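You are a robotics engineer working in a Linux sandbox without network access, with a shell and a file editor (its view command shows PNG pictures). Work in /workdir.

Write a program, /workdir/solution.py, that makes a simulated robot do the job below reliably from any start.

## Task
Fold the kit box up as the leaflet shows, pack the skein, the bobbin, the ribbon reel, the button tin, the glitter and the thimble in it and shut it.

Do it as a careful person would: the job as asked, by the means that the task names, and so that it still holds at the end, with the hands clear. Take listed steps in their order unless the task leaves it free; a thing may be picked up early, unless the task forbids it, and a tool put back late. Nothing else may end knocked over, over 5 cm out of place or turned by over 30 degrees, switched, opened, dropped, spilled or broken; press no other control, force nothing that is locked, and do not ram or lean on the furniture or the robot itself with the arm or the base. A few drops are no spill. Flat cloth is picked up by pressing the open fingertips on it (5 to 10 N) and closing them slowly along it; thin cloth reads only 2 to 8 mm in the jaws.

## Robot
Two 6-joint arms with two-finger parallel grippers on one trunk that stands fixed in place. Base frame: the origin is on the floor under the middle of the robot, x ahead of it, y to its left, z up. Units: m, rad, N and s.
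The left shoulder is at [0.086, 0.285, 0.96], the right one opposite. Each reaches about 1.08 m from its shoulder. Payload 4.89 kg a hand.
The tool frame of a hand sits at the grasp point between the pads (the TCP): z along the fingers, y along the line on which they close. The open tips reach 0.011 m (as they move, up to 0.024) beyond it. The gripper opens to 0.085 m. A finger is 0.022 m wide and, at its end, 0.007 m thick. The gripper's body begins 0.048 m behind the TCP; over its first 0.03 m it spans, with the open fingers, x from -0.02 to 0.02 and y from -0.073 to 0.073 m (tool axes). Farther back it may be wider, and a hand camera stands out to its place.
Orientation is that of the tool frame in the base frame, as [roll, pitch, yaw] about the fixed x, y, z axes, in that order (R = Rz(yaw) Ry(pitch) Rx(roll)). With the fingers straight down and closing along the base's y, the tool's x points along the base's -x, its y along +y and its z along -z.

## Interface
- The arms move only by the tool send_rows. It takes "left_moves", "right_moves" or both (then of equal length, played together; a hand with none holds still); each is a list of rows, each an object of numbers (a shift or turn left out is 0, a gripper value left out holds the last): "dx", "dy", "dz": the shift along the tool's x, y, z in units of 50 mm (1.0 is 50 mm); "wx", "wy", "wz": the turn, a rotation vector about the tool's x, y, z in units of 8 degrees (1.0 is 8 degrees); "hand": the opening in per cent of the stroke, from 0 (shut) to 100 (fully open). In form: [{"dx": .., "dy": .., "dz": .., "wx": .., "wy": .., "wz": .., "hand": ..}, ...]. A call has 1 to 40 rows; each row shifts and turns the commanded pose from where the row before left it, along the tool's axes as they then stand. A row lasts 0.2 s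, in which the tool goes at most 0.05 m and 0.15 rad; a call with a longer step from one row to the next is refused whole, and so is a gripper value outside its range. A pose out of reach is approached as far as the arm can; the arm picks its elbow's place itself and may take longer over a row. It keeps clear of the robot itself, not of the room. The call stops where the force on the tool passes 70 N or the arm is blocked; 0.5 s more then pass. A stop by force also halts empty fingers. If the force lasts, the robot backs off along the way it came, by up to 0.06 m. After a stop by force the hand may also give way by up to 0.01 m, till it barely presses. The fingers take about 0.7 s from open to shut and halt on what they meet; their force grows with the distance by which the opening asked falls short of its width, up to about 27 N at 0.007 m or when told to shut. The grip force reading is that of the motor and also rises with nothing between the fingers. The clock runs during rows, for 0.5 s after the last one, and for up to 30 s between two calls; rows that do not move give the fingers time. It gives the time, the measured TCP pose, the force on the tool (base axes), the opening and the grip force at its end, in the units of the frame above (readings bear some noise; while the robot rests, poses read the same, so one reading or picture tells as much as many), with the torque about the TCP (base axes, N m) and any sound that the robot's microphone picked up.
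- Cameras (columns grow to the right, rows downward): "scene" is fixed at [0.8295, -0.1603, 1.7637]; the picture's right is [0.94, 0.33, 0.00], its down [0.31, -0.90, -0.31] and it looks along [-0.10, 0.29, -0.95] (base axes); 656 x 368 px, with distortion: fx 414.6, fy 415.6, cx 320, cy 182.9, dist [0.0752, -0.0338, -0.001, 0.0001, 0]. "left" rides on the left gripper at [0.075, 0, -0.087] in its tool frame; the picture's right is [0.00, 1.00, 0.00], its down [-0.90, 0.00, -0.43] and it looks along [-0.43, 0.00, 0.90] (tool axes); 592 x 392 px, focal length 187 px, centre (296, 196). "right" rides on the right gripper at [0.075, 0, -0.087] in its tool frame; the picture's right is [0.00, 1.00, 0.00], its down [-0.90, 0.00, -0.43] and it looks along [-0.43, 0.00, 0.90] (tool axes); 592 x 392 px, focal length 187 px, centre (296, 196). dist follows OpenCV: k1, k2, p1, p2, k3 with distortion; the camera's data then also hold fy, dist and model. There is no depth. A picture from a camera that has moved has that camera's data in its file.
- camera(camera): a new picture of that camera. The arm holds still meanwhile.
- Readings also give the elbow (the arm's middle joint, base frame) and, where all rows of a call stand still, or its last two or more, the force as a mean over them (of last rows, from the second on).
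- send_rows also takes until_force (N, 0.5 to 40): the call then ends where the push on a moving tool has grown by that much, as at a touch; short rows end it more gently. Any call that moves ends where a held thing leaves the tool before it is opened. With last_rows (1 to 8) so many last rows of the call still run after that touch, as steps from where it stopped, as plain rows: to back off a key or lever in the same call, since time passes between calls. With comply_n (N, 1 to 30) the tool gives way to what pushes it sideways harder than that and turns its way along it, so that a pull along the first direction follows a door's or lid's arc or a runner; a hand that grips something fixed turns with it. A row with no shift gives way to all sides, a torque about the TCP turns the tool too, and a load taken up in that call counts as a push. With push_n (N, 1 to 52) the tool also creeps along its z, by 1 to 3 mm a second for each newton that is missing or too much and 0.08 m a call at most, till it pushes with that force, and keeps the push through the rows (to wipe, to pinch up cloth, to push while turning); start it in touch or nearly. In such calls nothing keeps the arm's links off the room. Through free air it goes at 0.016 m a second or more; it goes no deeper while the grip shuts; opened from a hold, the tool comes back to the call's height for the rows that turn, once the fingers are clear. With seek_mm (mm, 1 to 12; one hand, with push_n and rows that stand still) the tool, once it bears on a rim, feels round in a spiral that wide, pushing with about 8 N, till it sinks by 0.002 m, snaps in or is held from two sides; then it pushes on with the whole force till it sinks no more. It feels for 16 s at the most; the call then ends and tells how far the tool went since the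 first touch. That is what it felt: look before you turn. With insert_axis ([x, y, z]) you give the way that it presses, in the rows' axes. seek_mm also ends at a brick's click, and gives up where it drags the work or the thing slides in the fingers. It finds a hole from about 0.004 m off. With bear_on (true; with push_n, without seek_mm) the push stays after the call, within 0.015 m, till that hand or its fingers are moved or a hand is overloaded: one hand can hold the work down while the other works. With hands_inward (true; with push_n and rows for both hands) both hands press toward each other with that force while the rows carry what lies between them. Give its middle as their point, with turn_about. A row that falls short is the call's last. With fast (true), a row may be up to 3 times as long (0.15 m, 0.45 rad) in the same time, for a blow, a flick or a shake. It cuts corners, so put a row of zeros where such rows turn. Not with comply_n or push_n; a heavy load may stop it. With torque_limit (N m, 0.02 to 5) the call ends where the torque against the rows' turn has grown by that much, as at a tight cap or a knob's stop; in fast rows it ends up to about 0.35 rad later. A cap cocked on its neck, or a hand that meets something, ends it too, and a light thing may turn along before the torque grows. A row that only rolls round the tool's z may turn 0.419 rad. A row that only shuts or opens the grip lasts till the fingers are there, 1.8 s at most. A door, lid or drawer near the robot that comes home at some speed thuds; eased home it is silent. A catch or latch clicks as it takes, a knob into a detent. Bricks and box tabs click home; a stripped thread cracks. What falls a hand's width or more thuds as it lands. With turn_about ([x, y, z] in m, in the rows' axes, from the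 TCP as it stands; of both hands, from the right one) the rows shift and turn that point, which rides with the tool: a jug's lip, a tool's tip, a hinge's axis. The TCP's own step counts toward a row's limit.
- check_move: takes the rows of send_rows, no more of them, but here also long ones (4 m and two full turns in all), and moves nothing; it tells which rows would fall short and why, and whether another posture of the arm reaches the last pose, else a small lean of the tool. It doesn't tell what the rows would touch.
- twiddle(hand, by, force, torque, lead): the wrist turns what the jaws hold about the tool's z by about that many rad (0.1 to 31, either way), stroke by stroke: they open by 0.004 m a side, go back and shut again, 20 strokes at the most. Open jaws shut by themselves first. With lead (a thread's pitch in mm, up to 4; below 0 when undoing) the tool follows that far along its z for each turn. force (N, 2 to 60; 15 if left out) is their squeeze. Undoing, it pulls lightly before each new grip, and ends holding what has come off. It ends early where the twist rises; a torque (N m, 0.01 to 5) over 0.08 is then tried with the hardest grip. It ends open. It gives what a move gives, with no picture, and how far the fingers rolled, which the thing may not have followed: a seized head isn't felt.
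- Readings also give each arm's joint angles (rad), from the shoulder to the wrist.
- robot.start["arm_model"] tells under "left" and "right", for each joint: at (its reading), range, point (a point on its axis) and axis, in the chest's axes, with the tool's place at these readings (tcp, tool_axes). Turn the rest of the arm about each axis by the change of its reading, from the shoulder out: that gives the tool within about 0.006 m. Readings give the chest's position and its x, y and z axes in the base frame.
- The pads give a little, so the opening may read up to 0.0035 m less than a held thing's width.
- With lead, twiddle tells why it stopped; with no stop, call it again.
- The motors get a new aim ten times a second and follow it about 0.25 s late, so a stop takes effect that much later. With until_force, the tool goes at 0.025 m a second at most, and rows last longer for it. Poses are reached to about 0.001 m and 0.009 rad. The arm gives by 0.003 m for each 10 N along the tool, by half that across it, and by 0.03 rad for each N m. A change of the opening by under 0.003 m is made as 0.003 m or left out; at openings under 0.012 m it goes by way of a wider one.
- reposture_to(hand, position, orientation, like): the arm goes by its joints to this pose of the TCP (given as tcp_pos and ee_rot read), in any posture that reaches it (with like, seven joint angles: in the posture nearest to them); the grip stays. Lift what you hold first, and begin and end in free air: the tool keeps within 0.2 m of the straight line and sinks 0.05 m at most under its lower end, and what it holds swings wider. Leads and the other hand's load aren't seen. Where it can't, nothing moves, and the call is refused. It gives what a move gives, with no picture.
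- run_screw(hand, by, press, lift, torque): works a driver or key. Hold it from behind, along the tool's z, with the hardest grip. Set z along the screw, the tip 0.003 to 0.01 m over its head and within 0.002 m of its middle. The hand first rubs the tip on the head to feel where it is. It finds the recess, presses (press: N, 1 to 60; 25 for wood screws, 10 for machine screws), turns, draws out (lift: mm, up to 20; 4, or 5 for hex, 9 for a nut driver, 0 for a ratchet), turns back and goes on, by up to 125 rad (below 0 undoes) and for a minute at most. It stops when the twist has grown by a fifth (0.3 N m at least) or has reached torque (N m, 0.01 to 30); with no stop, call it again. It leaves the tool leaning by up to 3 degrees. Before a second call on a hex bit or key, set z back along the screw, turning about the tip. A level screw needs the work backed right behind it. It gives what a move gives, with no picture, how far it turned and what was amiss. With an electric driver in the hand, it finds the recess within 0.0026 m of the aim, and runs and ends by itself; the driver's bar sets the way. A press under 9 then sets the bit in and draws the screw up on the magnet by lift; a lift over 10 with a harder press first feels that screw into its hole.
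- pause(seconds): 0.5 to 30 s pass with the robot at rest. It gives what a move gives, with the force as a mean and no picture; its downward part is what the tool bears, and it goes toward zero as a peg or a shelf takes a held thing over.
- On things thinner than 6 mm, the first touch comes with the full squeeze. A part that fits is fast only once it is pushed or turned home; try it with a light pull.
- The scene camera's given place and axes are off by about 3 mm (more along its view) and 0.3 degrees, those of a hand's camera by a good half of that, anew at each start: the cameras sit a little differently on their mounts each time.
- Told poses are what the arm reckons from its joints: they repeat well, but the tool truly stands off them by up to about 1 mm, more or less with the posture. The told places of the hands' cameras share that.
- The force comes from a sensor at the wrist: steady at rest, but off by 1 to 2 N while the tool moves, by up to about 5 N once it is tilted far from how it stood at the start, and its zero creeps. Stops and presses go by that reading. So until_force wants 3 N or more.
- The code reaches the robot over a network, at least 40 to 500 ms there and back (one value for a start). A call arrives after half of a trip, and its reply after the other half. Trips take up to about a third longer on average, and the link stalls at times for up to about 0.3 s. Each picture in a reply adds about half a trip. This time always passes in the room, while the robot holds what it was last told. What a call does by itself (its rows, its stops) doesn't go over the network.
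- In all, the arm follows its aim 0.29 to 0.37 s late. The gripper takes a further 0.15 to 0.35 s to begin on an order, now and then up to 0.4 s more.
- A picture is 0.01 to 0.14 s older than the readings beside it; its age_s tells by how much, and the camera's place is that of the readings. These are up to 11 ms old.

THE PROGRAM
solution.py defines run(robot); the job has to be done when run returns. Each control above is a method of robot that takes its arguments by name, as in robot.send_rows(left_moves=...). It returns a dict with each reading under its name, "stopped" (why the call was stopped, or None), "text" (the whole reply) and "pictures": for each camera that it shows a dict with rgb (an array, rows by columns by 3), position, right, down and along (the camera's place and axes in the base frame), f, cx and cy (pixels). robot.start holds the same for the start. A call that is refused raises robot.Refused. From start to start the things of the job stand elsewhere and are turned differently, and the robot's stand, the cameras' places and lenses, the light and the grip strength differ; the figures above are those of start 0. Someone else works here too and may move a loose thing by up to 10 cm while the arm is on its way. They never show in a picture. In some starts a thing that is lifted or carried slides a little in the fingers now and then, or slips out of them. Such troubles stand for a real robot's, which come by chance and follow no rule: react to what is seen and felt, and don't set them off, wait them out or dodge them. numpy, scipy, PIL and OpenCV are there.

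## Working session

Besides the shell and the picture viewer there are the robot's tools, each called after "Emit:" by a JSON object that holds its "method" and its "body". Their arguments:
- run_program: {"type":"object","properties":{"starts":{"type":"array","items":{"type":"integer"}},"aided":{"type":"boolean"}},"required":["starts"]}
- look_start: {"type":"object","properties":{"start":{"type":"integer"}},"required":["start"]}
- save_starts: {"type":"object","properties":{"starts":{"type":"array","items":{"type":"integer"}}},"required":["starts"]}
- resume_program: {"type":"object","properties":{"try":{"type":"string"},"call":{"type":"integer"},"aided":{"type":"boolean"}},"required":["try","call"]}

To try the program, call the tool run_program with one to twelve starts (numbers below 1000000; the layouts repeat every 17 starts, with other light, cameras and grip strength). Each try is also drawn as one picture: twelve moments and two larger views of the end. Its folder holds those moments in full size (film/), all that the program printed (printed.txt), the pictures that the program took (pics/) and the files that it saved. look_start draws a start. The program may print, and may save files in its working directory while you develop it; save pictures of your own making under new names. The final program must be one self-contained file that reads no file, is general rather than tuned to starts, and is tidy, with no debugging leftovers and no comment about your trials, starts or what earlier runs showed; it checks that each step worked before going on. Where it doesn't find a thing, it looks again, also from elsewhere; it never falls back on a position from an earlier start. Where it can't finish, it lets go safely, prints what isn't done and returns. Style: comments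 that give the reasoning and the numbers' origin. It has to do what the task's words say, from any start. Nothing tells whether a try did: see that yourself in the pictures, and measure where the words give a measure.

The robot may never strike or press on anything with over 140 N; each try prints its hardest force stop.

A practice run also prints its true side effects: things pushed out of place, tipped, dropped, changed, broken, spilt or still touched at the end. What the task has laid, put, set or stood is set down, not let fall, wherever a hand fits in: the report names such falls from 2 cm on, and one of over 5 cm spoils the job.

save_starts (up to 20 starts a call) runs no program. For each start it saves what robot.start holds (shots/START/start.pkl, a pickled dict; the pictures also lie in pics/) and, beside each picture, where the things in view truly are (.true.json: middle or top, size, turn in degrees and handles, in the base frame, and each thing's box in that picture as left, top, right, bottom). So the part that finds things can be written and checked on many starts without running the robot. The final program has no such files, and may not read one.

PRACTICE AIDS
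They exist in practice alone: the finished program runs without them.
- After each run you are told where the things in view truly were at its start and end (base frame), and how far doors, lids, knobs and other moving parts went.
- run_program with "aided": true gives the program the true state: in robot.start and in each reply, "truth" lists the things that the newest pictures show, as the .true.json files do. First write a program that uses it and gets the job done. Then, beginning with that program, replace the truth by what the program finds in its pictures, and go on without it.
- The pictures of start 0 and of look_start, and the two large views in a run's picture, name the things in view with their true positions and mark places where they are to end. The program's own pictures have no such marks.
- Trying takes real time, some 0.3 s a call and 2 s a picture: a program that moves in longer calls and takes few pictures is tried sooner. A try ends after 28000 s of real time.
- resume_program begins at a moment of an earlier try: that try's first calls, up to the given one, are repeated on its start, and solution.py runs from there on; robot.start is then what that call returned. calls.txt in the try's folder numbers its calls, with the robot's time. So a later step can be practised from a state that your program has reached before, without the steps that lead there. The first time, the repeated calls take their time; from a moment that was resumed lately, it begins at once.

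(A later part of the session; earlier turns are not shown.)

```bash
cd /workdir && cat src/j_fold.py src/l_pack.py
```

```text
# ---------------------------------------------------------------------------------------------
# Folding
# ---------------------------------------------------------------------------------------------

U, V = vec(1, 0, 0), vec(0, 1, 0)
HANDED = {-1: RIGHT, 1: LEFT}


def support(axes, direction):
    """How far the shut tips' end stands out from its middle along a direction."""
    return PAD_X * abs(axes[:, 0] @ direction) + PAD_Y * abs(axes[:, 1] @ direction)


def pins(job, spots):
    """Stands that pin the card at one of these (cost, u, v).  The shut fingers lean along their
    width, the way in which they are stiff, to make room for the other hand."""
    stands = []
    for (cost, u, v), toward, lean in itertools.product(spots, range(0, 360, 30), (12, 22, 30)):
        for camera in (toward, toward + 180):
            axes = tool(camera, toward, lean)
            pose = job.box.pose(vec(u, v, CARD + support(axes, UP)), axes)
            stands.append(Stand(cost + abs(lean - 22) / 30, pose, 30))
    return lambda side: stands


def pusher(job, out, camera, lean):
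    """The poses that put the lower edge of the fingers' flat face at a point, where that face
    looks against `out` and leans sideways only."""
    axes = tool(azimuth(out) + camera, azimuth(out) + 90, lean)
    spot = TIP - PAD_X * cos(camera) * U
    return lambda point: job.box.pose(point + PAD_Y * abs(axes[2, 1]) * UP, axes, spot)


def pry(job, side, at, crease, out, radius, angle):
    """Lift a flat panel by its free edge: the pads skim the table up to it, press against it
    and take it up with them by friction.  It springs back to about half of `angle`."""
    hands, outward = job.hands, job.box.frame[:3, :3] @ out

    def beside(far, z):
        return at((crease + (radius + far) * out) * (1, 1, 0) + z * UP)

    hands.travel({side: (beside(7, 80), 0)})
    hands.go(side, beside(7, 6), touch='card')
    for aim in (-1.5, -3.5):    # slowly and no deeper than need be, as the table is hard
        hands.go(side, beside(7, aim), step=1.2, touch='card')
        push, low = hands.force(side)[2], hands.measured(side)[2, 3]
        if push > 4:
            break
    if push > 2.5:
        # The pads would stick on the table, so they go 0.4 over it; from 2 up they slip off the
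        # card.  The push tells roughly how far to ease off, and the reading then what is left.
        skim = aim + push / hands.STIFFNESS + 0.4
        hands.go(side, beside(7, skim), beside(3.5, skim), step=3, touch='card')
        skim -= max(hands.measured(side)[2, 3] - low - 0.4, 0)
    else:
        # The blank overhangs the table here, so they can go 2 under the card ...
        sag = hands.pose[side][2, 3] - low
        skim = sag - 2
        hands.go(side, beside(7, skim), beside(0.5, skim), step=3, touch='card')
        if hands.force(side) @ outward > 7:
            # ... unless the table's edge lies just outside the card's, and is in their way.
            hands.go(side, beside(7, skim), beside(7, sag + 1), step=3, touch='card')
            skim = sag + 1
    bite = beside(-7.5, skim)       # aimed 7.5 into the edge, for 17 N
    hands.go(side, beside(1, skim), bite, step=4, touch='card')
    # Harder after a slip, but not so hard that the blank slides out from under the pin.
    hands.press(side, -outward, min(17 + 4 * job.failures, 25), 5 + 2 * job.failures)
    more = hands.pose[side][:3, 3] - bite[:3, 3]
    hands.go(side, *[shifted(at(swung(crease, out, radius - 7.5, a, -2.5)), more)
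                     for a in span(0, angle, 5.5)[1:]], touch='card')
    hands.go(side, at(swung(crease, out, radius + 8, angle + 1, -2)),
             at(swung(crease, out, radius + 10, angle / 2 - 5)), step=20, touch='card')


# Card springs back to 0.58 of the angle that it was held at for some seconds.  For each kind of
# panel: its depth, the angle to hold it at, and the seconds.  Sides and wings then stand square;
# the flap stays at 70, as it must be pushed in from outside when the lid comes down.
BENDS = {'side': (SIDE, 168, 5), 'wing': (FLAP, 160, 4), 'flap': (FLAP, 130, 4)}


def further(job):
    """How much further to bend a panel that has sprung back too far; more would lay it flat."""
    return min(5 * job.failures, 10)


def bend(job, side, name, along, camera, lean):
    """Bend a side, a wing or the flap up, pushing `along` from the middle of its crease."""
    hands, now = job.hands, job.box.angle[name]
    _, crease, out, _ = PANELS[name]
    crease = crease + along * np.cross(UP, out)
    radius, angle, seconds = BENDS[name.split()[-1]]
    at, grasp = pusher(job, out, camera, lean), radius - 8.5
    how = dict(step=20, touch='card', shapes=[job.box.bent({name: 0})])

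    def pushing(a):
        # Up to square the flat face pushes the edge, and from there on the tips push the back.
        point = swung(crease, out, radius, a, -1.5) - np.interp(a, (50, 90), (14, 8.5)) * UP
        point = point if a < 90 else swung(crease, out, grasp, a, -1.5)
        return at(vec(*point[:2], max(point[2], 4)))

    first = max(20, now - 25)
    behind = swung(crease, out, radius + 10, first) * (1, 1, 0)
    if now < 20:
        pry(job, side, at, crease, out, radius, 55)
    else:
        hands.travel({side: (at(behind + 85 * UP), 0)})
        angle += further(job)
    hands.go(side, at(behind + 4.5 * UP), *map(pushing, span(first, angle, 7)), **how)
    hands.wait(seconds)
    clear = swung(crease, out, grasp, 95, -20)
    hands.go(side, *map(pushing, span(angle, 105, 15)), at(clear), at(clear + 55 * UP), **how)


def bend_ear(job, side, name, camera):
    """Sweep an ear round into the box, from outside, where bending the side has left it."""
    _, crease, out, _ = PANELS[name]
    inward = -np.sign(crease[1]) * V
    crease = vec(crease[0], np.sign(crease[1]) * HALF_V, 9)

    def at(angle, gap=0, rise=0):
        # Leaning a little keeps the wider part of the fingers off the ear's top.
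        back = out * sin(angle) - inward * cos(angle)
        axes = tool(camera, azimuth(back), np.interp(angle, (0, 100), (4, 11)))
        point = swung(crease, out, 40, angle, -CARD / 2 - gap - support(axes, back), inward)
        return job.box.pose(point + rise * UP, axes)

    hands, how = job.hands, dict(touch='card', shapes=[job.box.bent({name: 180})])
    first, last = min(job.box.angle[name] - 8, 30), 162 + further(job)
    hands.travel({side: (at(first, 8, 75), 0)})
    hands.go(side, at(first, 8), *map(at, span(first, last, 15)), **how)
    hands.wait(3)
    hands.go(side, *map(at, span(last, 72, 20)), at(72, 0, 75), step=25, **how)


def raise_front(job, side, hand):
    """Raise the front wall, iron its top over, and roll the inner wall half way down."""
    hands, at, v = job.hands, pusher(job, U, 180, 0), -hand * 8 * V
    floor, top = vec(HALF_U, 0, CARD / 2) + v, vec(HALF_U, 0, 53) + v
    how = dict(touch='card', shapes=())
    if job.box.corners()['inner wall'][:, 2].max() < job.room.top + 11:
        pry(job, side, at, vec(140, 0, CARD / 2) + v, U, 52, 62)
    else:
        hands.travel({side: (at(vec(202, 0, 90) + v), 0)})
    track = [vec(202, 0, 4) + v]
    for angle in span(8, 104, 6):
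        point = swung(floor, U, 99 if angle > 20 else 102, angle, -1.5)
        track.append(point - min(14, point[2] - 4) * UP)
    # The top is only 6.5 wide, so that push may have bent the crease beyond it alone.  The wall is
    # let back and pushed up again at 8 from that crease, where the top has twice its leverage.
    track += [vec(u, 0, z) + v for u, z in ((105, 92), (152, 80), (150, 54))]
    hands.go(side, *map(at, track), step=20, **how)
    hands.go(side, *[at(swung(floor, U, 65, angle)) for angle in span(56, 92, 9)], step=10, **how)
    hands.go(side, *[job.box.pose(swung(top, UP, 14.5, angle, 0, -U), tool(180, 180, angle / 5),
                                  TIP + PAD_X * U) for angle in span(30, 110, 10)], **how)
    # The crease needs force and time to yield at that short lever.
    hands.press(side, -UP, 24, 7)
    hands.wait(3)
    hands.expect_height(side, 50, 60)       # 55 on a top that lies flat, 62 on one that stands
    # The wall stays upright as long as its creases are kept bent hard, and once the inner wall
    # hangs at 45 it hooks behind the ears.
    hands.go(side, *[hanging(job, hand, angle) for angle in span(15, 45, 5)], step=10, **how)


def rolling(job, u, v, z):
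    """The pose of the hand that rolls the inner wall down, with its tips' front edge at a point.
    It leans back just enough to keep off the other hand's camera."""
    return job.box.pose(vec(u, v, z), tool(180, 180, 33), TIP - PAD_X * U)


def hanging(job, hand, angle):
    """That hand's pose while the inner wall hangs at an angle; it slides down the wall as it goes,
    and over to the middle."""
    crease = vec(80.5, hand * (angle - 55) / 5, 54)
    radius = np.interp(angle, (15, 45, 65), (-2, 28, 42))
    return rolling(job, *swung(crease, -U, radius, angle, 0.5, -UP))


HOLD = (88, 34)     # u and z to aim the holding hand at: 20 into the wall's top, for 28 N
ON_TOP = (45, 58)   # the height that its tips then stay at: 50, or 34 if they miss the top


def holding(job, hand, u, z, v=11, camera=50):
    """The pose of the hand that holds the front wall's top, from the right (`hand` -1) or the
    left (1).  Its tips' lower edge slopes down outward, so it presses down and in at once; with
    `camera` 0 that edge is level."""
    axes = tool(180 + hand * camera, hand * 90, 30)
    return job.box.pose(vec(u, hand * v, z), axes, TIP + hand * 7 * V)


def roll(job, side, hand):
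    """Bring the other hand onto the front wall's top, and roll the inner wall down."""
    other, how = OTHER[side], dict(touch='card', shapes=(), close=True)
    job.hands.travel({side: (hanging(job, hand, 45), 0),
                      other: (holding(job, hand, 92, 95, 90), 0)}, touch='card', shapes=())
    job.hands.go(other, holding(job, hand, 95, 70), **how)
    job.hands.go(other, holding(job, hand, 92, 53), holding(job, hand, *HOLD), step=6, **how)
    roll_down(job, side, hand)


def catch_front(job, side, hand):
    """Push a front wall that has sprung back upright again, and slip onto its top."""
    def behind(angle, gap=0, rise=0):
        u, _, z = swung(vec(HALF_U, 0, CARD / 2), U, WALL, angle)
        return holding(job, hand, u + 7 + gap, z - 14 + rise)

    now, how = job.box.angle['front wall'], dict(touch='card', shapes=())
    job.hands.travel({side: (behind(now, 16, 85), 0)})
    job.hands.go(side, behind(now, 16), *map(behind, span(now, 92, 8)), step=15, **how)
    job.hands.go(side, holding(job, hand, 92, 53), holding(job, hand, 88, 53),
                 holding(job, hand, *HOLD), step=5, **how)


def roll_again(job, side, hand):
    """Bring the other hand onto the inner wall, and roll that down."""
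    other = OTHER[side]
    job.hands.expect_height(side, *ON_TOP)
    job.hands.travel({side: (holding(job, hand, *HOLD), 0),
                      other: (rolling(job, 15, -hand * 25, 115), 0)}, touch='card', shapes=())
    job.hands.go(other, rolling(job, 50, -hand * 8, 72), rolling(job, 58, -hand * 4, 45), step=10,
                 touch='card', shapes=(), close=True)
    roll_down(job, other, hand)


def roll_down(job, side, hand):
    """Roll the inner wall down till its two tabs click into their slots.  They scrape over the
    floor on the way, which takes 20 N, and the other hand holds against that."""
    hands, other, how = job.hands, OTHER[side], dict(touch='card', shapes=(), close=True)
    hold, clicks = functools.partial(holding, job, hand), job.hands.clicks

    def squeeze(*ways):
        hands.move({side: [rolling(job, u, hand * 4, z) for u, z, _ in ways],
                    other: [hold(u, HOLD[1]) for _, _, u in ways]}, step=3, **how)

    hands.expect_height(other, *ON_TOP)
    hands.go(side, *[hanging(job, hand, angle) for angle in (45, 55, 65)], step=10, **how)
    squeeze((70, 15, 86), (75, 17, 84), (79, 19, 83), (83, 21, 82), (86, 22, 81))
    for _ in range(2 if hands.live else 1):
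        # Push on, and upward so that friction eases the tabs; then draw and press the wall down.
        for more in range(3, 19, 3):
            if hands.clicks >= clicks + 2 or norm(hands.force(side)) > 36:
                break
            squeeze((86 + more, 22 + more / 4, 81 - 0.6 * more))
        squeeze((87, 13, 83))
        hands.go(other, hold(83, HOLD[1], camera=0), **how)
        if hands.clicks >= clicks + 2:
            break
    # The inner hand leaves first, as a wall that has not locked would spring up against it.
    hands.move({side: [rolling(job, u, hand * 4, z) for u, z in ((60, 18), (25, 26), (10, 85))],
                other: [hold(86, HOLD[1], camera=0)] * 3}, step=15, **how)
    hands.go(other, hold(86, 75, camera=0), hold(92, 110, 90, 0), **how)


def raise_back(job, side, hand, camera, slant):
    """Raise the back wall, and the lid with it, by a wing.  The hand turns with the wing, from
    leaning back by `slant`.  The wall sinks to about 30 again, but its crease is made."""
    hands, crease = job.hands, vec(-HALF_U, hand * 87, CARD / 2)

    def at(angle, off=0):
        axes = tool(camera, 0, angle - slant)
        return job.box.pose(swung(crease, -U, 138, angle, 16) - off * axes[:, 2], axes)

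    without_wing = [job.box.bent({f'{HANDED[hand]} wing': 0})]
    hands.travel({side: (at(0, 90), 34)})
    hands.go(side, at(0), touch='card', shapes=without_wing)
    hands.grip(side, 0, shapes=without_wing)
    hands.expect_hold(side, 1, 8)
    hands.go(side, *map(at, span(0, 88, 6)), step=25, touch='card', shapes=())
    hands.wait(3)
    hands.go(side, *map(at, span(80, 45, 8)), step=25, touch='card', shapes=())
    hands.grip(side, 42, shapes=())
    hands.go(side, at(45, 85), touch='card', shapes=())


def drag(job, side, goal, hand, along, camera, lean):
    """Take the box by a side that stands, and slide it over the table to the frame `goal`."""
    hands, name = job.hands, f'{HANDED[hand]} side'
    axes = turn(U, hand * (job.box.angle[name] - 90)) @ tool(camera, 0, lean)
    grip = frame(swung(vec(along, hand * HALF_V, CARD / 2), hand * V, 24, job.box.angle[name])
                 - axes @ TIP, axes)
    start, how = job.box.frame, dict(touch='card', shapes=[job.box.bent({name: 0})])
    hands.travel({side: (shifted(start @ grip, 75 * UP), 34)})
    hands.go(side, start @ grip, **how)
    hands.grip(side, 0, shapes=how['shapes'])
    hands.expect_hold(side, 1, 8)
    far, angle = apart(start, goal)
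    hands.go(side, *between(start, goal, math.ceil(max(far / 15, angle / 3, 1))) @ grip,
             touch='card', shapes=())
    job.place_box(job.box.moved(goal))
    hands.grip(side, 34, shapes=())
    hands.nudge(side, 75 * UP, touch='card', shapes=[job.box.bent({name: 0})])


# ---------------------------------------------------------------------------------------------
# Packing
# ---------------------------------------------------------------------------------------------

# The corners (u, v) of the part of the floor that ears, wings and flap keep clear of as the lid
# comes down.
PACKING = vec(-76, -78), vec(68, 78)
# A place (u, v) for each thing, the skein lying along v.  Packed in order, things and fingers
# then keep 10 from each other and from the walls.
SLOTS = {'skein': (-2, 32), 'bobbin': (46, 37), 'ribbon reel': (-6, -53), 'button tin': (45, -31),
         'glitter': (-48, -8), 'thimble': (-47, 42)}


# A thing in a hand, and the tool's pose in the thing's frame.
Load = collections.namedtuple('Load', 'side thing grasp')


def spare_room(thing, poses):
    """How far inside the packing area a thing lies, at each of these poses in the box's frame."""
    outline = thing.outline(poses)[..., :2]
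    return np.minimum(outline - PACKING[0], PACKING[1] - outline).min((1, 2))


def is_packed(job, thing, slack=4):
    """Whether a thing lies in the packing area, give or take what pictures can tell."""
    return spare_room(thing, (invert(job.box.frame) @ thing.frame)[None])[0] > -slack


def opening_for(thing, slope):
    """13 to spare a side; less where the jaws slope (a sine), or the lower one would be in the
    table before they are round the thing."""
    return thing.width + 26 - 22 * abs(slope)


def grasps(thing):
    """Costs, and tool poses in a thing's frame, for taking it by its sides.  The hand leans to
    reach far, best away from its camera.  A round thing lets the jaws stay level then, but for the
    farthest places, where that would take the last joint to its stop."""
    is_round, costs, poses = not thing.lies, [], []
    # What leans on a wall is taken farther down, where the fingers are clear of that.
    middle = UP * thing.height * (0.7 if is_round else 0.5) - (thing.tip == 45) * vec(16, 0, 12)
    for camera, lean, roll in itertools.product(
            range(0, 360, 15 if is_round else 180), (-25, -12, 0, 12, 22, 30, 37, 44, 51, 58),
            (0, -10, 10) if is_round else (0, -10, 10, -20, 20, -27, 27, -33, 33, -38, 38)):
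        if is_round and roll and lean < 44:
            continue
        axes = turn(heading(camera), roll) @ tool(camera, camera + 180, lean)
        # The pads' lowest corner stays 2.5 over the table, also while the jaws are still open.
        wide = opening_for(thing, axes[2, 1])
        low = 2.5 + PAD_X * abs(axes[2, 0]) + (wide / 2 + 5) * abs(axes[2, 1])
        # The tips go 11 beyond its middle, or only just beyond it at the very end of the reach.
        for most in (11, 3) if lean > 50 else (11,):
            beyond = min((middle[2] - low) / -axes[2, 2], most)
            if beyond > -5:
                poses.append(frame(middle + (beyond - reach(thing.width)) * axes[:, 2], axes))
                costs.append(abs(lean) / 20 + (roll / (6 if is_round else 14)) ** 2
                             + (11 - most) / 3)
    return np.array(costs), np.array(poses)


def places_in_box(job, thing):
    """Costs, and poses in the box's frame, of the free places nearest to a thing's slot."""
    offsets = np.arange(-10, 11) * np.abs(np.arange(-10, 11)) ** 0.5 * 3.5
    slot = vec(*SLOTS[thing.name], CARD)
    spots = grid(frame(slot), offsets, offsets).reshape(-1, 3)
    poses = np.array([level(spot, 90) for spot in spots[norm(spots - slot).argsort()]])
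    free = job.room.clearance(thing.outline(job.box.frame @ poses) + 5 * UP) > 5
    poses = poses[free & (spare_room(thing, poses) >= 0)][:50]
    yaws = range(0, 360, 180 if thing.lies else 15)
    poses = np.concatenate([poses @ level(0 * UP, yaw) for yaw in yaws])
    return norm(poses[:, :3, 3] - slot) / 8, poses


def places_on_table(job, thing):
    """The same for free places on the table near the box, where both arms reach well."""
    box, offsets = job.box, span(-360, 360, 30)
    spots = grid(box.frame, offsets, offsets).reshape(-1, 3)
    costs = norm(spots - box.origin) / 100 + norm(spots - thing.frame[:3, 3]) / 200
    free = ((job.room.clearance(spots[:, None] + 30 * UP) > 85) & (norm(spots - box.origin) > 150)
            & (job.room.inside(spots) > 60) & (norm(spots - thing.frame[:3, 3]) > 60)
            & (spots[:, 0] < 870))
    order = np.flatnonzero(free)[costs[free].argsort()][:30]
    swings = (0, -30, 30, -60, 60)
    poses = [invert(box.frame) @ level(spots[i], azimuth(thing.frame[:3, 0]) + swing)
             for i in order for swing in swings]
    return (costs[order, None] + np.abs(swings) / 100).ravel(), np.reshape(poses, (-1, 4, 4))


def take(job, side, name, grasp):
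    """Take a thing from where it stands."""
    hands, thing = job.hands, job.room.things[name]
    pose, wide = thing.frame @ grasp, opening_for(thing, grasp[2, 1])
    hands.travel({side: (shifted(pose, -75 * pose[:3, 2]), wide)})
    hands.go(side, shifted(pose, -42 * pose[:3, 2]), touch='things')
    job.load = Load(side, job.room.things.pop(name), grasp)
    # Feeling its way, as the thing may have been moved since the last picture.
    if hands.go(side, pose, step=5, touch='things', until_force=6):
        raise Trouble('a finger met something on the way down')
    # Jaws told to shut press with up to 45 N, which would crack the reel.  They go in by their
    # least step, which adds 20 N at most, till they hold firmly.  The skein gives by 12 till then.
    first = thing.width - (15 if name == 'skein' else 2.5)
    for opening in np.arange(first, 0.3 * thing.width, -3.2):
        hands.grip(side, opening, 'things')
        if hands.holds(side, 10):
            break
    hands.expect_hold(side, 0, wide - 4)


def slide(job, side, name, pose, dip, pull):
    """Slide a thing that the jaws cannot get round.  The shut tips come down to `pose`, or till
    they touch it, and then go on by `dip` and by `pull`."""
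    hands, thing = job.hands, job.room.things[name]
    hands.travel({side: (shifted(pose, 60 * UP + pull), 0)})
    job.load = Load(side, job.room.things.pop(name), invert(thing.frame) @ pose)
    hands.go(side, shifted(pose, 20 * UP), touch='things')
    hands.go(side, pose, step=4, touch='things', until_force=3)
    dipped = shifted(hands.pose[side], dip)
    hands.go(side, dipped, shifted(dipped, pull), step=4, touch='things')
    hands.nudge(side, 60 * UP, touch='things')
    job.load, job.room.things[name] = None, thing.moved(shifted(thing.frame, pull))


def bring(job, goal):
    """Carry the held thing, level, to over its `goal` in the box's frame.  It goes only as high as
    it has to, so that it would not fall far."""
    hands, (side, thing, grasp) = job.hands, job.load
    start, end = hands.pose[side] @ invert(grasp), job.box.frame @ goal
    yaw, swing = azimuth(start[:3, 0]), wrap(azimuth(end[:3, 0]) - azimuth(start[:3, 0]))
    shift = end[:3, 3] - start[:3, 3]
    # Of the two ways to turn, the one that does not take the last joint past its stop.
    for swing in (swing, swing - math.copysign(360, swing)):
        count = math.ceil(max(norm(shift[:2]) / 15, abs(swing) / 7, 1))
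        poses = np.array([level(start[:3, 3] + share * shift, yaw + share * swing)
                          for share in np.linspace(0, 1, count + 1)])
        if Posture(side, poses @ grasp).smooth():
            break
    heights, above = np.full(len(poses), np.inf), np.full(len(poses), True)
    for height in range(112, 10, -6):
        poses[:, 2, 3] = job.room.top + height
        spheres = Posture(side, poses @ grasp).spheres(thing.width)
        free = np.minimum(job.room.clearance(thing.outline(poses)), job.room.gap(spheres)) > 13
        above &= free | (heights == np.inf)
        heights[above & free] = height
    if heights.max() == np.inf:
        raise NoWay('something is in the way')
    # Rising and sinking by 10 a step at most, it is up in good time.
    steps = np.arange(len(poses))
    slopes = 10 * (np.abs(steps - steps[:, None]) - 1).clip(0)
    poses[:, 2, 3] = job.room.top + (heights - slopes).max(1)
    hands.go(side, *poses @ grasp, step=20, touch='things')
    hands.expect_hold(side, 0, STROKE)


def put(job, goal):
    """Lower the held thing till it stands, which is early if it has slid in the fingers."""
    hands, (side, thing, grasp) = job.hands, job.load
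    thing = thing.moved(job.box.frame @ goal)
    pose = thing.frame @ grasp
    height = hands.pose[side][2, 3] - pose[2, 3]
    hands.go(side, shifted(pose, height * UP), touch='things')
    if height > 50:
        hands.go(side, shifted(pose, 45 * UP), step=15, touch='things')
    hands.go(side, shifted(pose, -1.5 * UP), step=5, touch='things', until_force=4)
    if hands.pose[side][2, 3] > pose[2, 3] + 20:
        hands.go(side, shifted(pose, height * UP), step=15)
        raise Trouble('it met something on the way down')
    hands.grip(side, max(hands.width(side), thing.width) + 8, 'things')
    job.load = None
    hands.go(side, shifted(pose, -35 * pose[:3, 2]), shifted(pose, 50 * UP - 35 * pose[:3, 2]),
             step=15, touch='things')
    job.room.things[thing.name] = thing


def deliver(job, side, goal):
    bring(job, goal)
    put(job, goal)


def fetch(job, side, name, grasp, goal):
    take(job, side, name, grasp)
    deliver(job, side, goal)


def best_goals(job, side, thing, grasp, places, count):
    """The few cheapest (cost, goal) among `places` for a thing that is held in this way."""
    costs, goals = places
    poses = job.box.frame @ goals @ grasp
    near = Posture(side, poses).spare > 1
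    if not near.any():
        return []
    rows = np.stack([poses[near] @ frame(-back * UP) for back in (0, 18, 35)], axis=1)
    costs = costs[near] + job.rate(side, rows, thing.width + 8, 'things')[0]
    return [(costs[i], goals[near][i]) for i in costs.argsort()[:count] if costs[i] < np.inf]


def plan_fetch(job, name, find_places):
    """The cheapest Way to bring a thing to one of the places that find_places gives, or None."""
    without = job.twin()
    thing = without.room.things.pop(name)
    (costs, poses), places, options = grasps(thing), find_places(without, thing), []
    rows = thing.frame @ np.stack([poses @ frame(-75 * UP), poses], axis=1)
    for side in OTHER:
        totals = costs + without.rate(side, rows, np.repeat(opening_for(thing, poses[:, 2, 1]), 2),
                                      'things')[0]
        options += [(totals[i], i, side) for i in totals.argsort()[:12] if totals[i] < np.inf]
    best = None
    for total, i, side in sorted(options) if len(places[0]) else ():
        if best and total + places[0].min() + 1 > best.cost:
            break
        variants = [(costs[i] + cost, (side, name, poses[i], goal))
                    for cost, goal in best_goals(without, side, thing, poses[i], places, 5)]
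        way = job.plan(fetch, variants, job.parking)
        best = way if way and (not best or way.cost < best.cost) else best
    return best


def plan_deliver(job, find_places):
    """The same for the thing that is held."""
    side, thing, grasp = job.load
    goals = best_goals(job, side, thing, grasp, find_places(job, thing), 30)
    return job.plan(deliver, [(cost, (side, goal)) for cost, goal in goals], job.parking)


def plan_slide(job, name):
    """The cheapest Way to slide a thing to where it has more room, or else nearer; or None."""
    without, variants = job.twin(), []
    thing = without.room.things.pop(name)
    pulls = np.vstack([far * RING for far in (0, 8, 16, 24)])
    poses = np.array([shifted(thing.frame, pull) for pull in pulls])
    gaps = without.room.clearance(poses[:, None, :3, 3] + 5 * UP).reshape(4, -1) - thing.width / 2
    merits = np.where(np.minimum.accumulate(gaps) > -8, gaps, -np.inf).ravel()  # not through a wall
    if is_packed(job, thing, 30):
        merits += 2 * np.minimum(spare_room(thing, invert(job.box.frame) @ poses), 2)
    pull, hemmed_in = pulls[len(RING) + merits[len(RING):].argmax()], gaps[0, 0] < 35
    # Pressed by 1.5, which is 4 N, it follows the pads and the loose box hardly does.
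    top = thing.middle() + (thing.height / 2 - 3) * UP
    for side, camera, lean, off in itertools.product(
            OTHER if hemmed_in else (), range(0, 360, 30), (0, 15), (0, 5)):
        axes = tool(camera, azimuth(pull), lean)
        pose = frame(top + off * pull / norm(pull) - axes @ TIP, axes)
        variants.append((lean / 10 + off / 5, (side, name, pose, -1.5 * UP, pull)))
    # Beyond the jaws' reach, the tips' lower edge may still get onto the near half of its top; the
    # stretched arm gives twice as much.  What lies would roll out from under that edge, which is
    # therefore hooked behind its top.
    for side, back, camera, lean, off in itertools.product(
            () if hemmed_in else OTHER, range(110, 251, 5), range(0, 360, 90), (44, 51, 58),
            (0,) if thing.lies else (0, 0.15, 0.3)):
        axes, behind = tool(back + camera, back, lean), UP - heading(back)
        edge = TIP - vec(PAD_X, PAD_Y, 0) * np.sign(axes[2].round(6))
        point, dip = top + off * thing.width * heading(back), -4 * UP
        if thing.lies:
            point, dip = thing.middle() + 0.3 * thing.width * behind, -7 * behind
        pose = frame(point - axes @ edge, axes)
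        if Posture(side, pose).spare[0] > 1:
            variants.append((lean / 20 + 10 * off, (side, name, pose, dip, 43 * heading(back))))
    return job.plan(slide, variants, job.parking)


def plan_pack(job, name):
    """Straight into the box; or, if the hand has to lean too far for that, first nearer to it."""
    if job.load:
        thing, plan = job.load.thing, functools.partial(plan_deliver, job)
    else:
        thing, plan = job.room.things[name], functools.partial(plan_fetch, job, name)
    direct = plan(places_in_box)
    if direct and (direct.cost < 6 or norm(thing.frame[:3, 3] - job.box.origin) < 280):
        return direct
    way = plan(places_on_table) or direct or (None if job.load else plan_slide(job, name))
    if way is None:
        raise NoWay('the arms have no way to do it')
    return way
```

```bash
cd /workdir && cat src/d_hands.py src/h_plan.py
```

```text
# ---------------------------------------------------------------------------------------------
# The room and the moves in it
# ---------------------------------------------------------------------------------------------

TABLE_SIZE = vec(912, 700)
LEAFLET_SIZE, LEAFLET_LEAN = vec(420, 297), 28      # an A3 board, leaning back on a strut
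PLATE = Solid(frame(vec(0, 0, 750)), (150, 520, 50))  # what the arms stand on


class Room:
    """What is known to stand where."""

    def __init__(self):
        self.top = 740.0        # a usual table height; pictures and then a touch correct it
        self.table = None       # frame at its near right corner, x along its right edge
        self.leaflet = None     # frame at the middle of its foot, x along the foot
        self.box = None
        self.things = {}

    def board(self):
        """The leaflet's face: x along its foot and y up its slope."""
        return self.leaflet @ frame(vec(0, 0, 0), turn((1, 0, 0), 90 - LEAFLET_LEAN))

    def inside(self, points):
        """How far inside the table's edges points lie, seen from above."""
        flat = carry(invert(self.table), points)[..., :2]
        return np.minimum(flat, TABLE_SIZE - flat).min(-1)

    def fixed_solids(self):
        solids = [PLATE]
        if self.table is not None:
            # The table stands in a corner, with walls behind its far and its left edge.
            length, width = TABLE_SIZE
            solids += [Solid(self.table @ frame(vec(length + 510, 0, 0)), (500, 2000, 2000)),
                       Solid(self.table @ frame(vec(0, width + 520, 0)), (2000, 500, 2000))]
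        if self.leaflet is None:
            # Till the leaflet is found, it might stand anywhere.
            return solids + [Solid(frame(vec(1200, 0, self.top)), (950, 2000, 270))]
        # Grown by 6, as its place is known less well than that of the box.
        width, height = LEAFLET_SIZE / 2
        return solids + [
            Solid(self.board() @ frame(vec(0, height, -3)), (width + 6, height + 6, 8)),
            Solid(self.leaflet @ frame(vec(0, 160, 125)), (width + 6, 45, 130))]

    def gap(self, spheres, touch=None, shapes=None):
        """The least gap between an arm and the room, for each pose.

        `touch` names what the hand is at work on.  It is bound to be near that, so such gaps count
        fourfold, and the pads may meet the table (and the card, if that is what they work on).
        `shapes` are the states of the box to keep clear of, if not the present one.
        """
        def gaps(solids, part=slice(None)):
            distances = [solid.distance(spheres[:, part]) - RADII[part] for solid in solids]
            return np.min(distances, axis=(0, 2)) if distances else np.inf

        boxes = [self.box] if shapes is None else shapes
        panels = [solid for box in boxes if box for solid in box.solids()]
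        table = (spheres[..., 2] - self.top - RADII)[:, PADS if touch else 0:].min(1)
        near = np.minimum(table, gaps(panels, slice(PADS if touch == 'card' else 0, None)))
        things = gaps([thing.solid() for thing in self.things.values()], slice(HAND))
        return np.minimum(np.minimum(near * (4 if touch else 1), gaps(self.fixed_solids())),
                          things * (4 if touch == 'things' else 1))

    def clearance(self, points):
        """The least distance from each row of points to what stands on the table."""
        solids = self.fixed_solids() + self.box.solids() + [t.solid() for t in self.things.values()]
        return np.min([solid.distance(points).min(-1) for solid in solids], axis=0)


def gap_between(one, other, hands=True):
    """The least gap between two arms; without `hands`, hand against hand is left out.  The links'
    housings are cylinders, whose rims stand some 15 out of the spheres."""
    gaps = sphere_gaps(one, RADII, other, RADII) - 15
    gaps[..., :HAND, :HAND] += 15 if hands else np.inf
    return gaps.min((-1, -2))


def own_gap(spheres):
    """The least gap between a hand and its own arm, from the shoulder to the forearm."""
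    arm = slice(HAND, -6)
    return sphere_gaps(spheres[:, :HAND], RADII[:HAND], spheres[:, arm], RADII[arm]).min((1, 2))


class Hands:
    """Both hands in a rehearsal: moves are only checked, and the least gap is kept.

    A track is a list of poses, or of (pose, opening) where the jaws are to move as well.
    """

    live = False
    clicks = 0          # how many have been heard
    ROW_TURN = 8        # just under the 0.15 rad that a row may turn
    CHECK_STEP = 15     # poses are checked this far apart; less than a finger is wide
    STIFFNESS = 2.8     # N for each mm that the tool is held back from its aim

    def __init__(self, room, pose, opening):
        self.room, self.pose, self.opening = room, dict(pose), dict(opening)
        self.least, self.spare, self.swept, self.first = np.inf, np.inf, [], {}

    def spheres(self, side):
        return Posture(side, self.pose[side]).spheres(self.opening[side])

    def steps(self, tracks, step):
        """Cut tracks into steps of equal number: {side: (poses, openings)}."""
        out = {side: ([self.pose[side]], [self.opening[side]]) for side in tracks}
        for ways in zip(*tracks.values()):
            ways = [way if isinstance(way, tuple) else (way, out[side][1][-1])
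                    for side, way in zip(tracks, ways)]
            sizes = [apart(out[side][0][-1], pose) for side, (pose, _) in zip(tracks, ways)]
            count = max(math.ceil(max(far / step, angle / self.ROW_TURN, 1) - 1e-6)
                        for far, angle in sizes)
            for side, (pose, opening) in zip(tracks, ways):
                out[side][0].extend(between(out[side][0][-1], pose, count))
                out[side][1].extend([opening] * count)
        return {side: (np.array(poses), np.array(openings, float))
                for side, (poses, openings) in out.items()}

    def move(self, tracks, step=30, touch=None, shapes=None, close=False, until_force=None):
        """Move along tracks by `step` a row.  `touch` and `shapes` are as in Room.gap; `close`
        marks work where the hands are nearer to each other than their spheres can tell.  Returns
        whether the move was ended by meeting `until_force`."""
        bodies = {}
        for side, (poses, openings) in self.steps(tracks, self.CHECK_STEP).items():
            posture = Posture(side, poses)
            self.spare = min(self.spare, posture.spare[1:].min())
            if self.spare < 1 or not posture.smooth():
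                raise NoWay(f'out of the {side} arm\'s reach')
            bodies[side] = spheres = posture.spheres(openings)
            self.least = min(self.least, self.room.gap(spheres, touch, shapes).min(),
                             own_gap(spheres).min())
            self.pose[side], self.opening[side] = poses[-1], openings[-1]
            self.swept.append(spheres)
        if len(self.pose) == 2:
            left, right = (bodies[s] if s in bodies else self.spheres(s) for s in (LEFT, RIGHT))
            self.least = min(self.least, gap_between(left, right, not close).min())
        if self.least < 0:
            raise NoWay('something is in the way')
        return False

    def go(self, side, *track, **how):
        return self.move({side: track}, **how)

    def nudge(self, side, shift, **how):
        return self.go(side, shifted(self.pose[side], shift), **how)

    def grip(self, side, opening, touch='card', **how):
        self.go(side, (self.pose[side], opening), touch=touch, **how)

    def travel(self, goals, **how):
        """Bring hands through free air to {side: (pose, opening)}."""
        for side, (pose, opening) in goals.items():
            self.pose[side], self.opening[side] = pose, opening
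            self.first.setdefault(side, (pose, opening))
        self.move({side: [goal] for side, goal in goals.items()}, **how)

    def measured(self, side):
        """Where the tool is; in a rehearsal, where it was sent."""
        return self.pose[side]

    def width(self, side):
        """What the jaws read; in a rehearsal, what was asked."""
        return self.opening[side]

    def force(self, side):
        """The force on a hand; none in a rehearsal."""
        return np.zeros(3)

    def wait(self, seconds):
        """Stand still; nothing to rehearse."""

    def press(self, side, direction, force, within):
        """Go on or back along `direction` till the push is `force`; nothing to rehearse."""

    def holds(self, side, force=4):
        """Whether the jaws press on something with this force; in a rehearsal they do."""
        return True

    def expect_hold(self, side, least, most):
        """Check that the jaws hold something of a width in this range; nothing to rehearse."""

    def expect_height(self, side, least, most):
        """The same for the height over the table at which something holds the tips up."""

    def route(self, side, goal, opening):
        """Poses that lead through free air to `goal`, or None.

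        Place, lean and the last joint's angle are blended, so the hand turns the way round that
        does not meet that joint's stop.  Tried in turn: straight there; up, over and down; and
        the same by way of a chance point.
        """
        ends = Posture(side, [self.pose[side], goal])
        first, last = ends.poses[:, :3, 3]
        widest, other = max(opening, self.opening[side]), self.spheres(OTHER[side])
        twist = math.degrees(abs(ends.joints[1, 5] - ends.joints[0, 5]))
        twist += math.degrees(math.acos(min(1, ends.poses[0, :3, 2] @ goal[:3, 2])))

        def gaps(posture):
            spheres = posture.spheres(widest)
            return np.min([self.room.gap(spheres), gap_between(spheres, other), own_gap(spheres)],
                          axis=0)

        def through(knots):
            # The hand turns on the middle legs only, and the way is cut finely enough to check.
            run = np.cumsum([0, *norm(np.diff(knots[1:-1], axis=0)) + 1e-3])
            turned = np.concatenate([[0], run / run[-1], [1]])
            cost = np.maximum(norm(np.diff(knots, axis=0)) / 20, np.diff(turned) * twist / 5)
            cost = np.cumsum([0, *cost + 1e-3])
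            at = span(0, cost[-1], 1)
            share = np.interp(at, cost, turned)[:, None]
            z = (1 - share) * ends.poses[0, :3, 2] + share * goal[:3, 2]
            z /= norm(z)[:, None]
            y = np.cross(z, (1, 0, 0))
            y /= norm(y)[:, None]
            poses = np.tile(np.eye(4), (len(at), 1, 1))
            poses[:, :3, :3] = np.stack([np.cross(y, z), y, z], axis=-1)
            poses[:, :3, 3] = np.column_stack([np.interp(at, cost, k) for k in knots.T])
            return Posture(side, poses).rolled_to(np.interp(share[:, 0], (0, 1), ends.joints[:, 5]))

        chance, at_ends, best = np.random.default_rng(0), gaps(ends), (-np.inf, None)
        for attempt in range(250 if at_ends[1] > -3 else 0):
            rise = (0, 0, 60, 130, 220)[attempt] if attempt < 5 else chance.uniform(0, 300)
            height = max(first[2], last[2]) + rise
            knots = np.array([first, (*first[:2], height), (*last[:2], height), last])
            if attempt == 0:
                knots = np.array([first, first, last, last])
            elif attempt >= 5:
                knots[1:3, 2] = chance.uniform((first[2], last[2]), height + 1)
                knots[1:3] += chance.normal(0, (30, 30, 0), (2, 3)) * (attempt % 2)
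                aside = knots[1:3].mean(0) + chance.normal(0, (170, 170, 50))
                knots = np.insert(knots, 2, aside, axis=0)
            posture = Posture(side, through(knots))
            if posture.spare.min() < min(1, ends.spare.min()) - 0.2:
                continue
            # 25 free on the way, or 10 at a pinch; near an end that has less, the gap has to grow.
            places, free = posture.poses[:, :3, 3], gaps(posture)
            need = np.minimum(at_ends[0] + norm(places - first) / 6,
                              at_ends[1] + norm(places - last) / 6).clip(max=25)
            short = (free - need).min()
            if short > best[0] and (free > np.minimum(need - 6, 10)).all():
                best = short, posture.poses
            if short > -2 or attempt > 60 and best[0] > -6:
                break
        return best[1]


class RealHands(Hands):
    """Both hands of the robot."""

    live = True

    def __init__(self, robot, room):
        self.robot, self.reply = robot, robot.start
        super().__init__(room, {side: self.measured(side) for side in OTHER},
                         {side: self.width(side) for side in OTHER})
        self.zero = {side: vec(*self.reply[f'{side}_ft_force']) for side in OTHER}

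    def measured(self, side):
        axes = Rotation.from_euler('xyz', self.reply[f'{side}_ee_rot']).as_matrix()
        return frame(1000 * vec(*self.reply[f'{side}_tcp_pos']), axes)

    def width(self, side):
        return min(1000 * self.reply[f'{side}_width'], STROKE)

    def force(self, side):
        return vec(*self.reply[f'{side}_ft_force']) - self.zero[side]

    def call(self, control, **arguments):
        try:
            reply = getattr(self.robot, control)(**arguments)
        except self.robot.Refused as refusal:
            raise Trouble(f'the robot refused a call: {refusal}') from None
        self.clicks += sum(line.count('click') for line in reply['text'].splitlines()
                           if line.startswith('heard'))
        if control != 'camera':     # that one brings no readings
            self.reply = reply
        return reply

    def wait(self, seconds):
        self.call('pause', seconds=seconds)

    def move(self, tracks, step=30, touch=None, shapes=None, close=False, until_force=None):
        steps, rows = self.steps(tracks, step), {}
        for side, (poses, openings) in steps.items():
            posture = Posture(side, poses)
            if posture.spare[1:].min() < min(0.2, posture.spare[0]) or not posture.smooth():
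                raise NoWay(f'out of the {side} arm\'s reach')
            rows[side] = []
            for i in range(1, len(poses)):
                change = invert(poses[i - 1]) @ poses[i]
                twist = Rotation.from_matrix(change[:3, :3]).as_rotvec(degrees=True)
                row = dict(zip(('dx', 'dy', 'dz', 'wx', 'wy', 'wz'),
                               [*(change[:3, 3] / 50).tolist(), *(twist / 8).tolist()]))
                if openings[i] != openings[i - 1]:
                    row['hand'] = float(np.clip(100 * openings[i] / STROKE, 0, 100))
                rows[side].append(row)
        count, options = len(poses) - 1, {'until_force': until_force} if until_force else {}
        holding = [side for side in OTHER if self.holds(side) and not close]
        for first in range(0, count, 40):
            last = min(first + 40, count)
            self.call('send_rows', **{f'{side}_moves': rows[side][first:last] for side in rows},
< truncated lines 301-309 >
...teps.items():
                    fine = np.concatenate([between(*ends, 60) for ends in zip(poses, poses[1:])])
                    here = self.measured(side)
                    self.pose[side] = min(fine, key=lambda pose: sum(apart(pose, here)))
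                return True
            # After any other stop, it aims at where the hands are.
            for side in OTHER:
                self.pose[side] = self.measured(side)
                if side not in holding:
                    self.opening[side] = self.width(side)
            carrying = any(np.ptp(steps[side][1]) == 0 for side in holding if side in steps)
            if 'left the tool' not in stopped or carrying:
                raise Trouble(stopped.split(';')[0])
            # It also says so when a soft thing gives way to jaws that close; the caller checks the
            # grip.  And when open jaws cease to touch the card with both fingers; that is no loss.
            if all(np.allclose(poses[0], poses[-1]) and openings[-1] < openings[0]
                   for poses, openings in steps.values()):
                return False
            row = first + int(re.search(r'row (\d+)', stopped)[1])
            return self.move({side: list(zip(*steps[side]))[row:] for side in steps}, step,
                             close=close, until_force=until_force)
        return False

    def press(self, side, direction, force, within):
        for _ in range(6):
            missing = force + self.force(side) @ direction
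            if abs(missing) < 0.15 * force or within <= 0:
                break
            further = np.clip(missing / self.STIFFNESS, -6, min(within, 6))
            self.nudge(side, further * direction, step=4)
            within -= further
        if -self.force(side) @ direction < 0.4 * force:
            raise Trouble(f'the {side} hand met nothing where it was to push')

    def holds(self, side, force=4):
        # Empty jaws read up to 2 N while they stand open, but the full force when they are shut.
        return self.width(side) > 1.5 and self.reply[f'{side}_grip_force'] > force

    def expect_hold(self, side, least, most):
        if not self.holds(side):
            raise Trouble(f'the {side} jaws hold nothing')
        if not least <= self.width(side) <= most:
            raise Trouble(f'the {side} jaws read {self.width(side):.0f} mm, not {least} to {most}')

    def expect_height(self, side, least, most):
        height = carry(self.measured(side), TIP)[2] - self.room.top
        if not least <= height <= most:
            raise Trouble(f'the {side} hand rests {height:.0f} mm high, not {least} to {most}')

    def travel(self, goals, **how):
        goals = {side: (pose, opening) for side, (pose, opening) in goals.items()
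                 if max(apart(self.pose[side], pose)) > 0.1 or opening != self.opening[side]}
        # One hand after the other, first the one whose goal is clear of where the other is now.
        # If each is in the other's way, both first go home.
        gaps = {side: gap_between(Posture(side, pose).spheres(opening), self.spheres(OTHER[side]))
                for side, (pose, opening) in goals.items()}
        order = sorted(goals, key=lambda side: -min(gaps[side][0], 25))
        direct = list(itertools.permutations((side, goals[side]) for side in order))
        detours = itertools.permutations((side, (self.home(side), self.opening[side]))
                                         for side in order)
        for legs in direct + [detour + rest for detour in detours for rest in direct]:
            trial, routes = Hands(self.room, self.pose, self.opening), []
            for side, (pose, opening) in legs:
                routes.append(trial.route(side, pose, opening))
                if routes[-1] is None:
                    break
                trial.pose[side], trial.opening[side] = pose, opening
            else:
                for (side, (_, opening)), route in zip(legs, routes):
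                    self.follow(side, route, opening)
                return
        raise NoWay('no free way for the arms')

    def home(self, side):
        """High in front of the arm's own shoulder, above all that stands on the table."""
        y = SHOULDER[1] if side == RIGHT else -SHOULDER[1]
        return frame(vec(420, y, self.room.top + 360), tool(180))

    def follow(self, side, poses, opening):
        """Play a finely cut route in rows of nearly full length, and check where it ended."""
        cost = np.cumsum([0] + [max(far / 44, angle / (self.ROW_TURN - 0.7)) + 1e-6 for far, angle
                                in map(apart, poses[:-1], poses[1:])])
        track = []
        for at in span(0, cost[-1], 1)[1:-1]:
            i = np.searchsorted(cost, at) - 1
            fine = between(poses[i], poses[i + 1], 20)
            track.append(fine[min(19, int(20 * (at - cost[i]) / (cost[i + 1] - cost[i])))])
        # The last row stands still, so that the arm has settled for a picture.
        self.go(side, *[(pose, opening) for pose in track + [poses[-1]] * 2], step=49)
        for patience in (True, False):
            far, angle = apart(self.measured(side), self.pose[side])
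            if far < 2.5 and angle < 1.2:       # twice what the arm is said to be good to
                break
            if patience:
                self.wait(0.7)
            else:
                # Rows are steps from the robot's own aim, and a stop has moved that.
                self.pose[side] = self.measured(side)
                if far > 15 or angle > 6:
                    raise Trouble(f'the {side} arm did not get where it was sent')
                self.go(side, poses[-1], poses[-1])
        self.zero[side] = vec(*self.reply[f'{side}_ft_force'])


# ---------------------------------------------------------------------------------------------
# Choosing how to do a step
# ---------------------------------------------------------------------------------------------

CAMERA = vec(75, 0, -87)    # where a hand's camera sits, in the tool frame
# Standard errors of a camera's place and turn on its mount, from the robot's description.
MOUNT_DOUBT = vec(2, 2, 3, 0.25, 0.25, 0.25)


def risk(gap, spare=2):
    """Gaps under 25 and joints near their stops cost extra, on the scale of a step's variants."""
    return np.where((gap < 0) | (spare < 1), np.inf,
                    (np.clip(25 - gap, 0, 25) / 8) ** 2 + 2 * np.clip(2 - spare, 0, 1))


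class Stand:
    """A place for the hand that does not act: in the air, or pressing down with a force."""

    def __init__(self, cost, pose, force=0, away=70 * UP):
        self.cost, self.pose, self.force = cost, pose, force
        self.above = shifted(pose, away) if force else pose

    def follow(self, change):
        """Go along with a small change in the place of the card that is pressed on."""
        if self.force:
            self.pose, self.above = change @ self.pose, change @ self.above


# A planned step: the script's arguments, the hands that rehearsed it, the idle hand's stand, and
# the script that both hands go on with, if any.
Way = collections.namedtuple('Way', 'cost script arguments trial stand sequel', defaults=[None] * 5)


class Job:
    """The robot, what it knows of the room, and the means to plan a step."""

    def __init__(self, robot):
        self.room = Room()
        self.hands = RealHands(robot, self.room)
        self.mounts = {camera: np.zeros(6) for camera in (LEFT, RIGHT, 'scene')}
        self.load = None        # one of the six things, while a hand holds it
        self.failures = 0       # how often the fold in hand has not taken

    @property
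    def box(self):
        return self.room.box

    def place_box(self, box):
        """Take the box to be elsewhere, and what is packed in it along with it."""
        change = box.frame @ invert(self.box.frame)
        for name, thing in self.room.things.items():
            if is_packed(self, thing):
                self.room.things[name] = thing.moved(change @ thing.frame)
        self.room.box = box

    def pictures_in(self, reply):
        arms = [Posture(side, self.hands.measured(side)).spheres(self.hands.width(side))
                for side in OTHER]
        return [Picture(shot, camera, arms, self.mounts)
                for camera, shot in reply['pictures'].items()]

    def picture(self, camera):
        pictures = self.pictures_in(self.hands.call('camera', camera=camera))
        return next(picture for picture in pictures if picture.camera == camera)

    def twin(self, sides=OTHER):
        """A copy to rehearse with, that has these hands only."""
        twin = copy.copy(self)
        twin.room = copy.copy(self.room)
        twin.room.box, twin.room.things = self.box.bent({}), dict(self.room.things)
        twin.hands = Hands(twin.room, {side: self.hands.pose[side] for side in sides},
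                           {side: self.hands.opening[side] for side in sides})
        return twin

    def rehearse(self, script, arguments, sides=OTHER):
        """Play a script on the model.  Returns the hands that played it, or None if it fails."""
        trial = self.twin(sides)
        try:
            script(trial, *arguments)
        except NoWay:
            return None
        return trial.hands

    def plan(self, script, variants, stands=None, shapes=None):
        """The cheapest Way to do a step, or None.

        `variants` are (cost, arguments) for the script.  With `stands`, the first argument is the
        one hand that the script moves, and stands(side) lists places for the other; `shapes` are
        then the states of the box that it must keep clear of.
        """
        best, rated = Way(np.inf), {}
        for cost, arguments in sorted(variants, key=lambda variant: variant[0]):
            if cost >= best.cost:
                break
            trial = self.rehearse(script, arguments, arguments[:1] if stands else OTHER)
            if trial is None:
                continue
            cost += risk(trial.least, trial.spare)
            for side, (pose, _) in trial.first.items():
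                cost += self.effort(side, Posture(side, pose))[0]
            if not stands:
                best = Way(cost, script, arguments, trial) if cost < best.cost else best
                continue
            other = OTHER[arguments[0]]
            if other not in rated:
                places = stands(other)
                costs, spheres = self.rate(other, [[stand.above, stand.pose] for stand in places],
                                           0, 'card', shapes)
                costs += [stand.cost for stand in places]
                rated[other] = [(costs[i], places[i], spheres[i]) for i in costs.argsort()]
            swept = np.concatenate(trial.swept)
            for more, stand, spheres in rated[other]:
                if cost + more >= best.cost:
                    break
                # A few poses of the acting hand rule out most places quickly.
                if cost + more + risk(gap_between(swept[::10], spheres[1]).min()) < best.cost:
                    total = cost + more + risk(min(gap_between(swept, spheres[1]).min(),
                                                   gap_between(swept[0], spheres[0])))
                    if total < best.cost:
                        best = Way(total, script, arguments, trial, stand)
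        return best if best.cost < np.inf else None

    def rate(self, side, poses, opening, touch, shapes=None):
        """For each row of poses, what it costs an arm to take them all, and its spheres there."""
        posture, rows = Posture(side, poses), np.shape(poses)[:2]
        spheres = posture.spheres(opening)
        gaps = np.minimum(self.room.gap(spheres, touch, shapes), own_gap(spheres))
        costs = risk(gaps.reshape(rows).min(1), posture.spare.reshape(rows).min(1))
        return costs + self.effort(side, posture)[::rows[1]], spheres.reshape(*rows, -1, 3)

    def parking(self, side):
        """Places in the air for an idle hand: where it is, or high up on its own side."""
        here, outward = self.hands.pose[side], 1 if side == LEFT else -1
        if self.load and side == self.load.side:
            return [Stand(0, here)]
        stands = [Stand(0, here)] if self.room.gap(self.hands.spheres(side))[0] > 25 else []
        for x, y in itertools.product((300, 450, 600), (100, 250, 400, 550)):
            place = vec(x, outward * y, self.room.top + 340)
            posture = Posture(side, frame(place, tool(180)))
            pose = posture.rolled_to(Posture(side, here).joints[:, 5].clip(-2.5, 2.5))[0]
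            stands.append(Stand(1, pose))
        return stands

    def effort(self, side, posture):
        """A small cost for the way from where an arm is to each pose of a posture."""
        here = self.hands.pose[side]
        roll = posture.joints[:, 5] - Posture(side, here).joints[:, 5]
        return np.abs(roll) / 8 + norm(posture.poses[:, :3, 3] - here[:3, 3]) / 1000

    def begin(self, way):
        """Bring both hands to where a planned step starts."""
        goals = dict(way.trial.first)
        if way.stand is not None:
            other = OTHER[way.arguments[0]]
            goals[other] = way.stand.above, 0 if way.stand.force else self.hands.opening[other]
        self.hands.travel(goals)

    def view(self, target, distance, sides=OTHER, cameras=range(0, 360, 45), slant=0.1):
        """A picture of a point from above, by a hand whose camera stands toward one of these
        azimuths.  It comes in a list, which is empty if no hand gets there."""
        # Lines of sight that slant by 0.1 to 0.3 pass where the fingers leave the picture free.
        spot = CAMERA + distance * vec(-slant, 0, 1)

        def look_from(job, side, axes):
            job.hands.travel({side: (frame(target - axes @ spot, axes), STROKE)})

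        variants, frames = [], self.box.panel_frames()
        for side, camera, lean in itertools.product(sides, cameras, (0, 15, 30, 45)):
            axes = tool(camera, azimuth(self.hands.home(side)[:3, 3] * (0, 1, 0) - target), lean)
            # Best from where the box does not hide the 20 round the point.
            eye = target + axes @ (CAMERA - spot)
            hidden = cast(frames, eye, target + 20 * RING - eye)[1] < 0.97
            if not self.load or side != self.load.side:
                variants.append((lean / 8 + 3 * hidden.mean(), (side, axes)))
        way = self.plan(look_from, variants, self.parking)
        if way is None:
            return []
        try:
            self.begin(way)
        except Trouble:
            return []
        return [self.picture(way.arguments[0])]

    def views(self, target, distance):
        """Two such pictures from the left and the right, so that one at least is free of glare."""
        return [picture for camera in (90, -90) for picture
                in self.view(target, distance, cameras=camera + span(-60, 60, 30), slant=0.3)]
```

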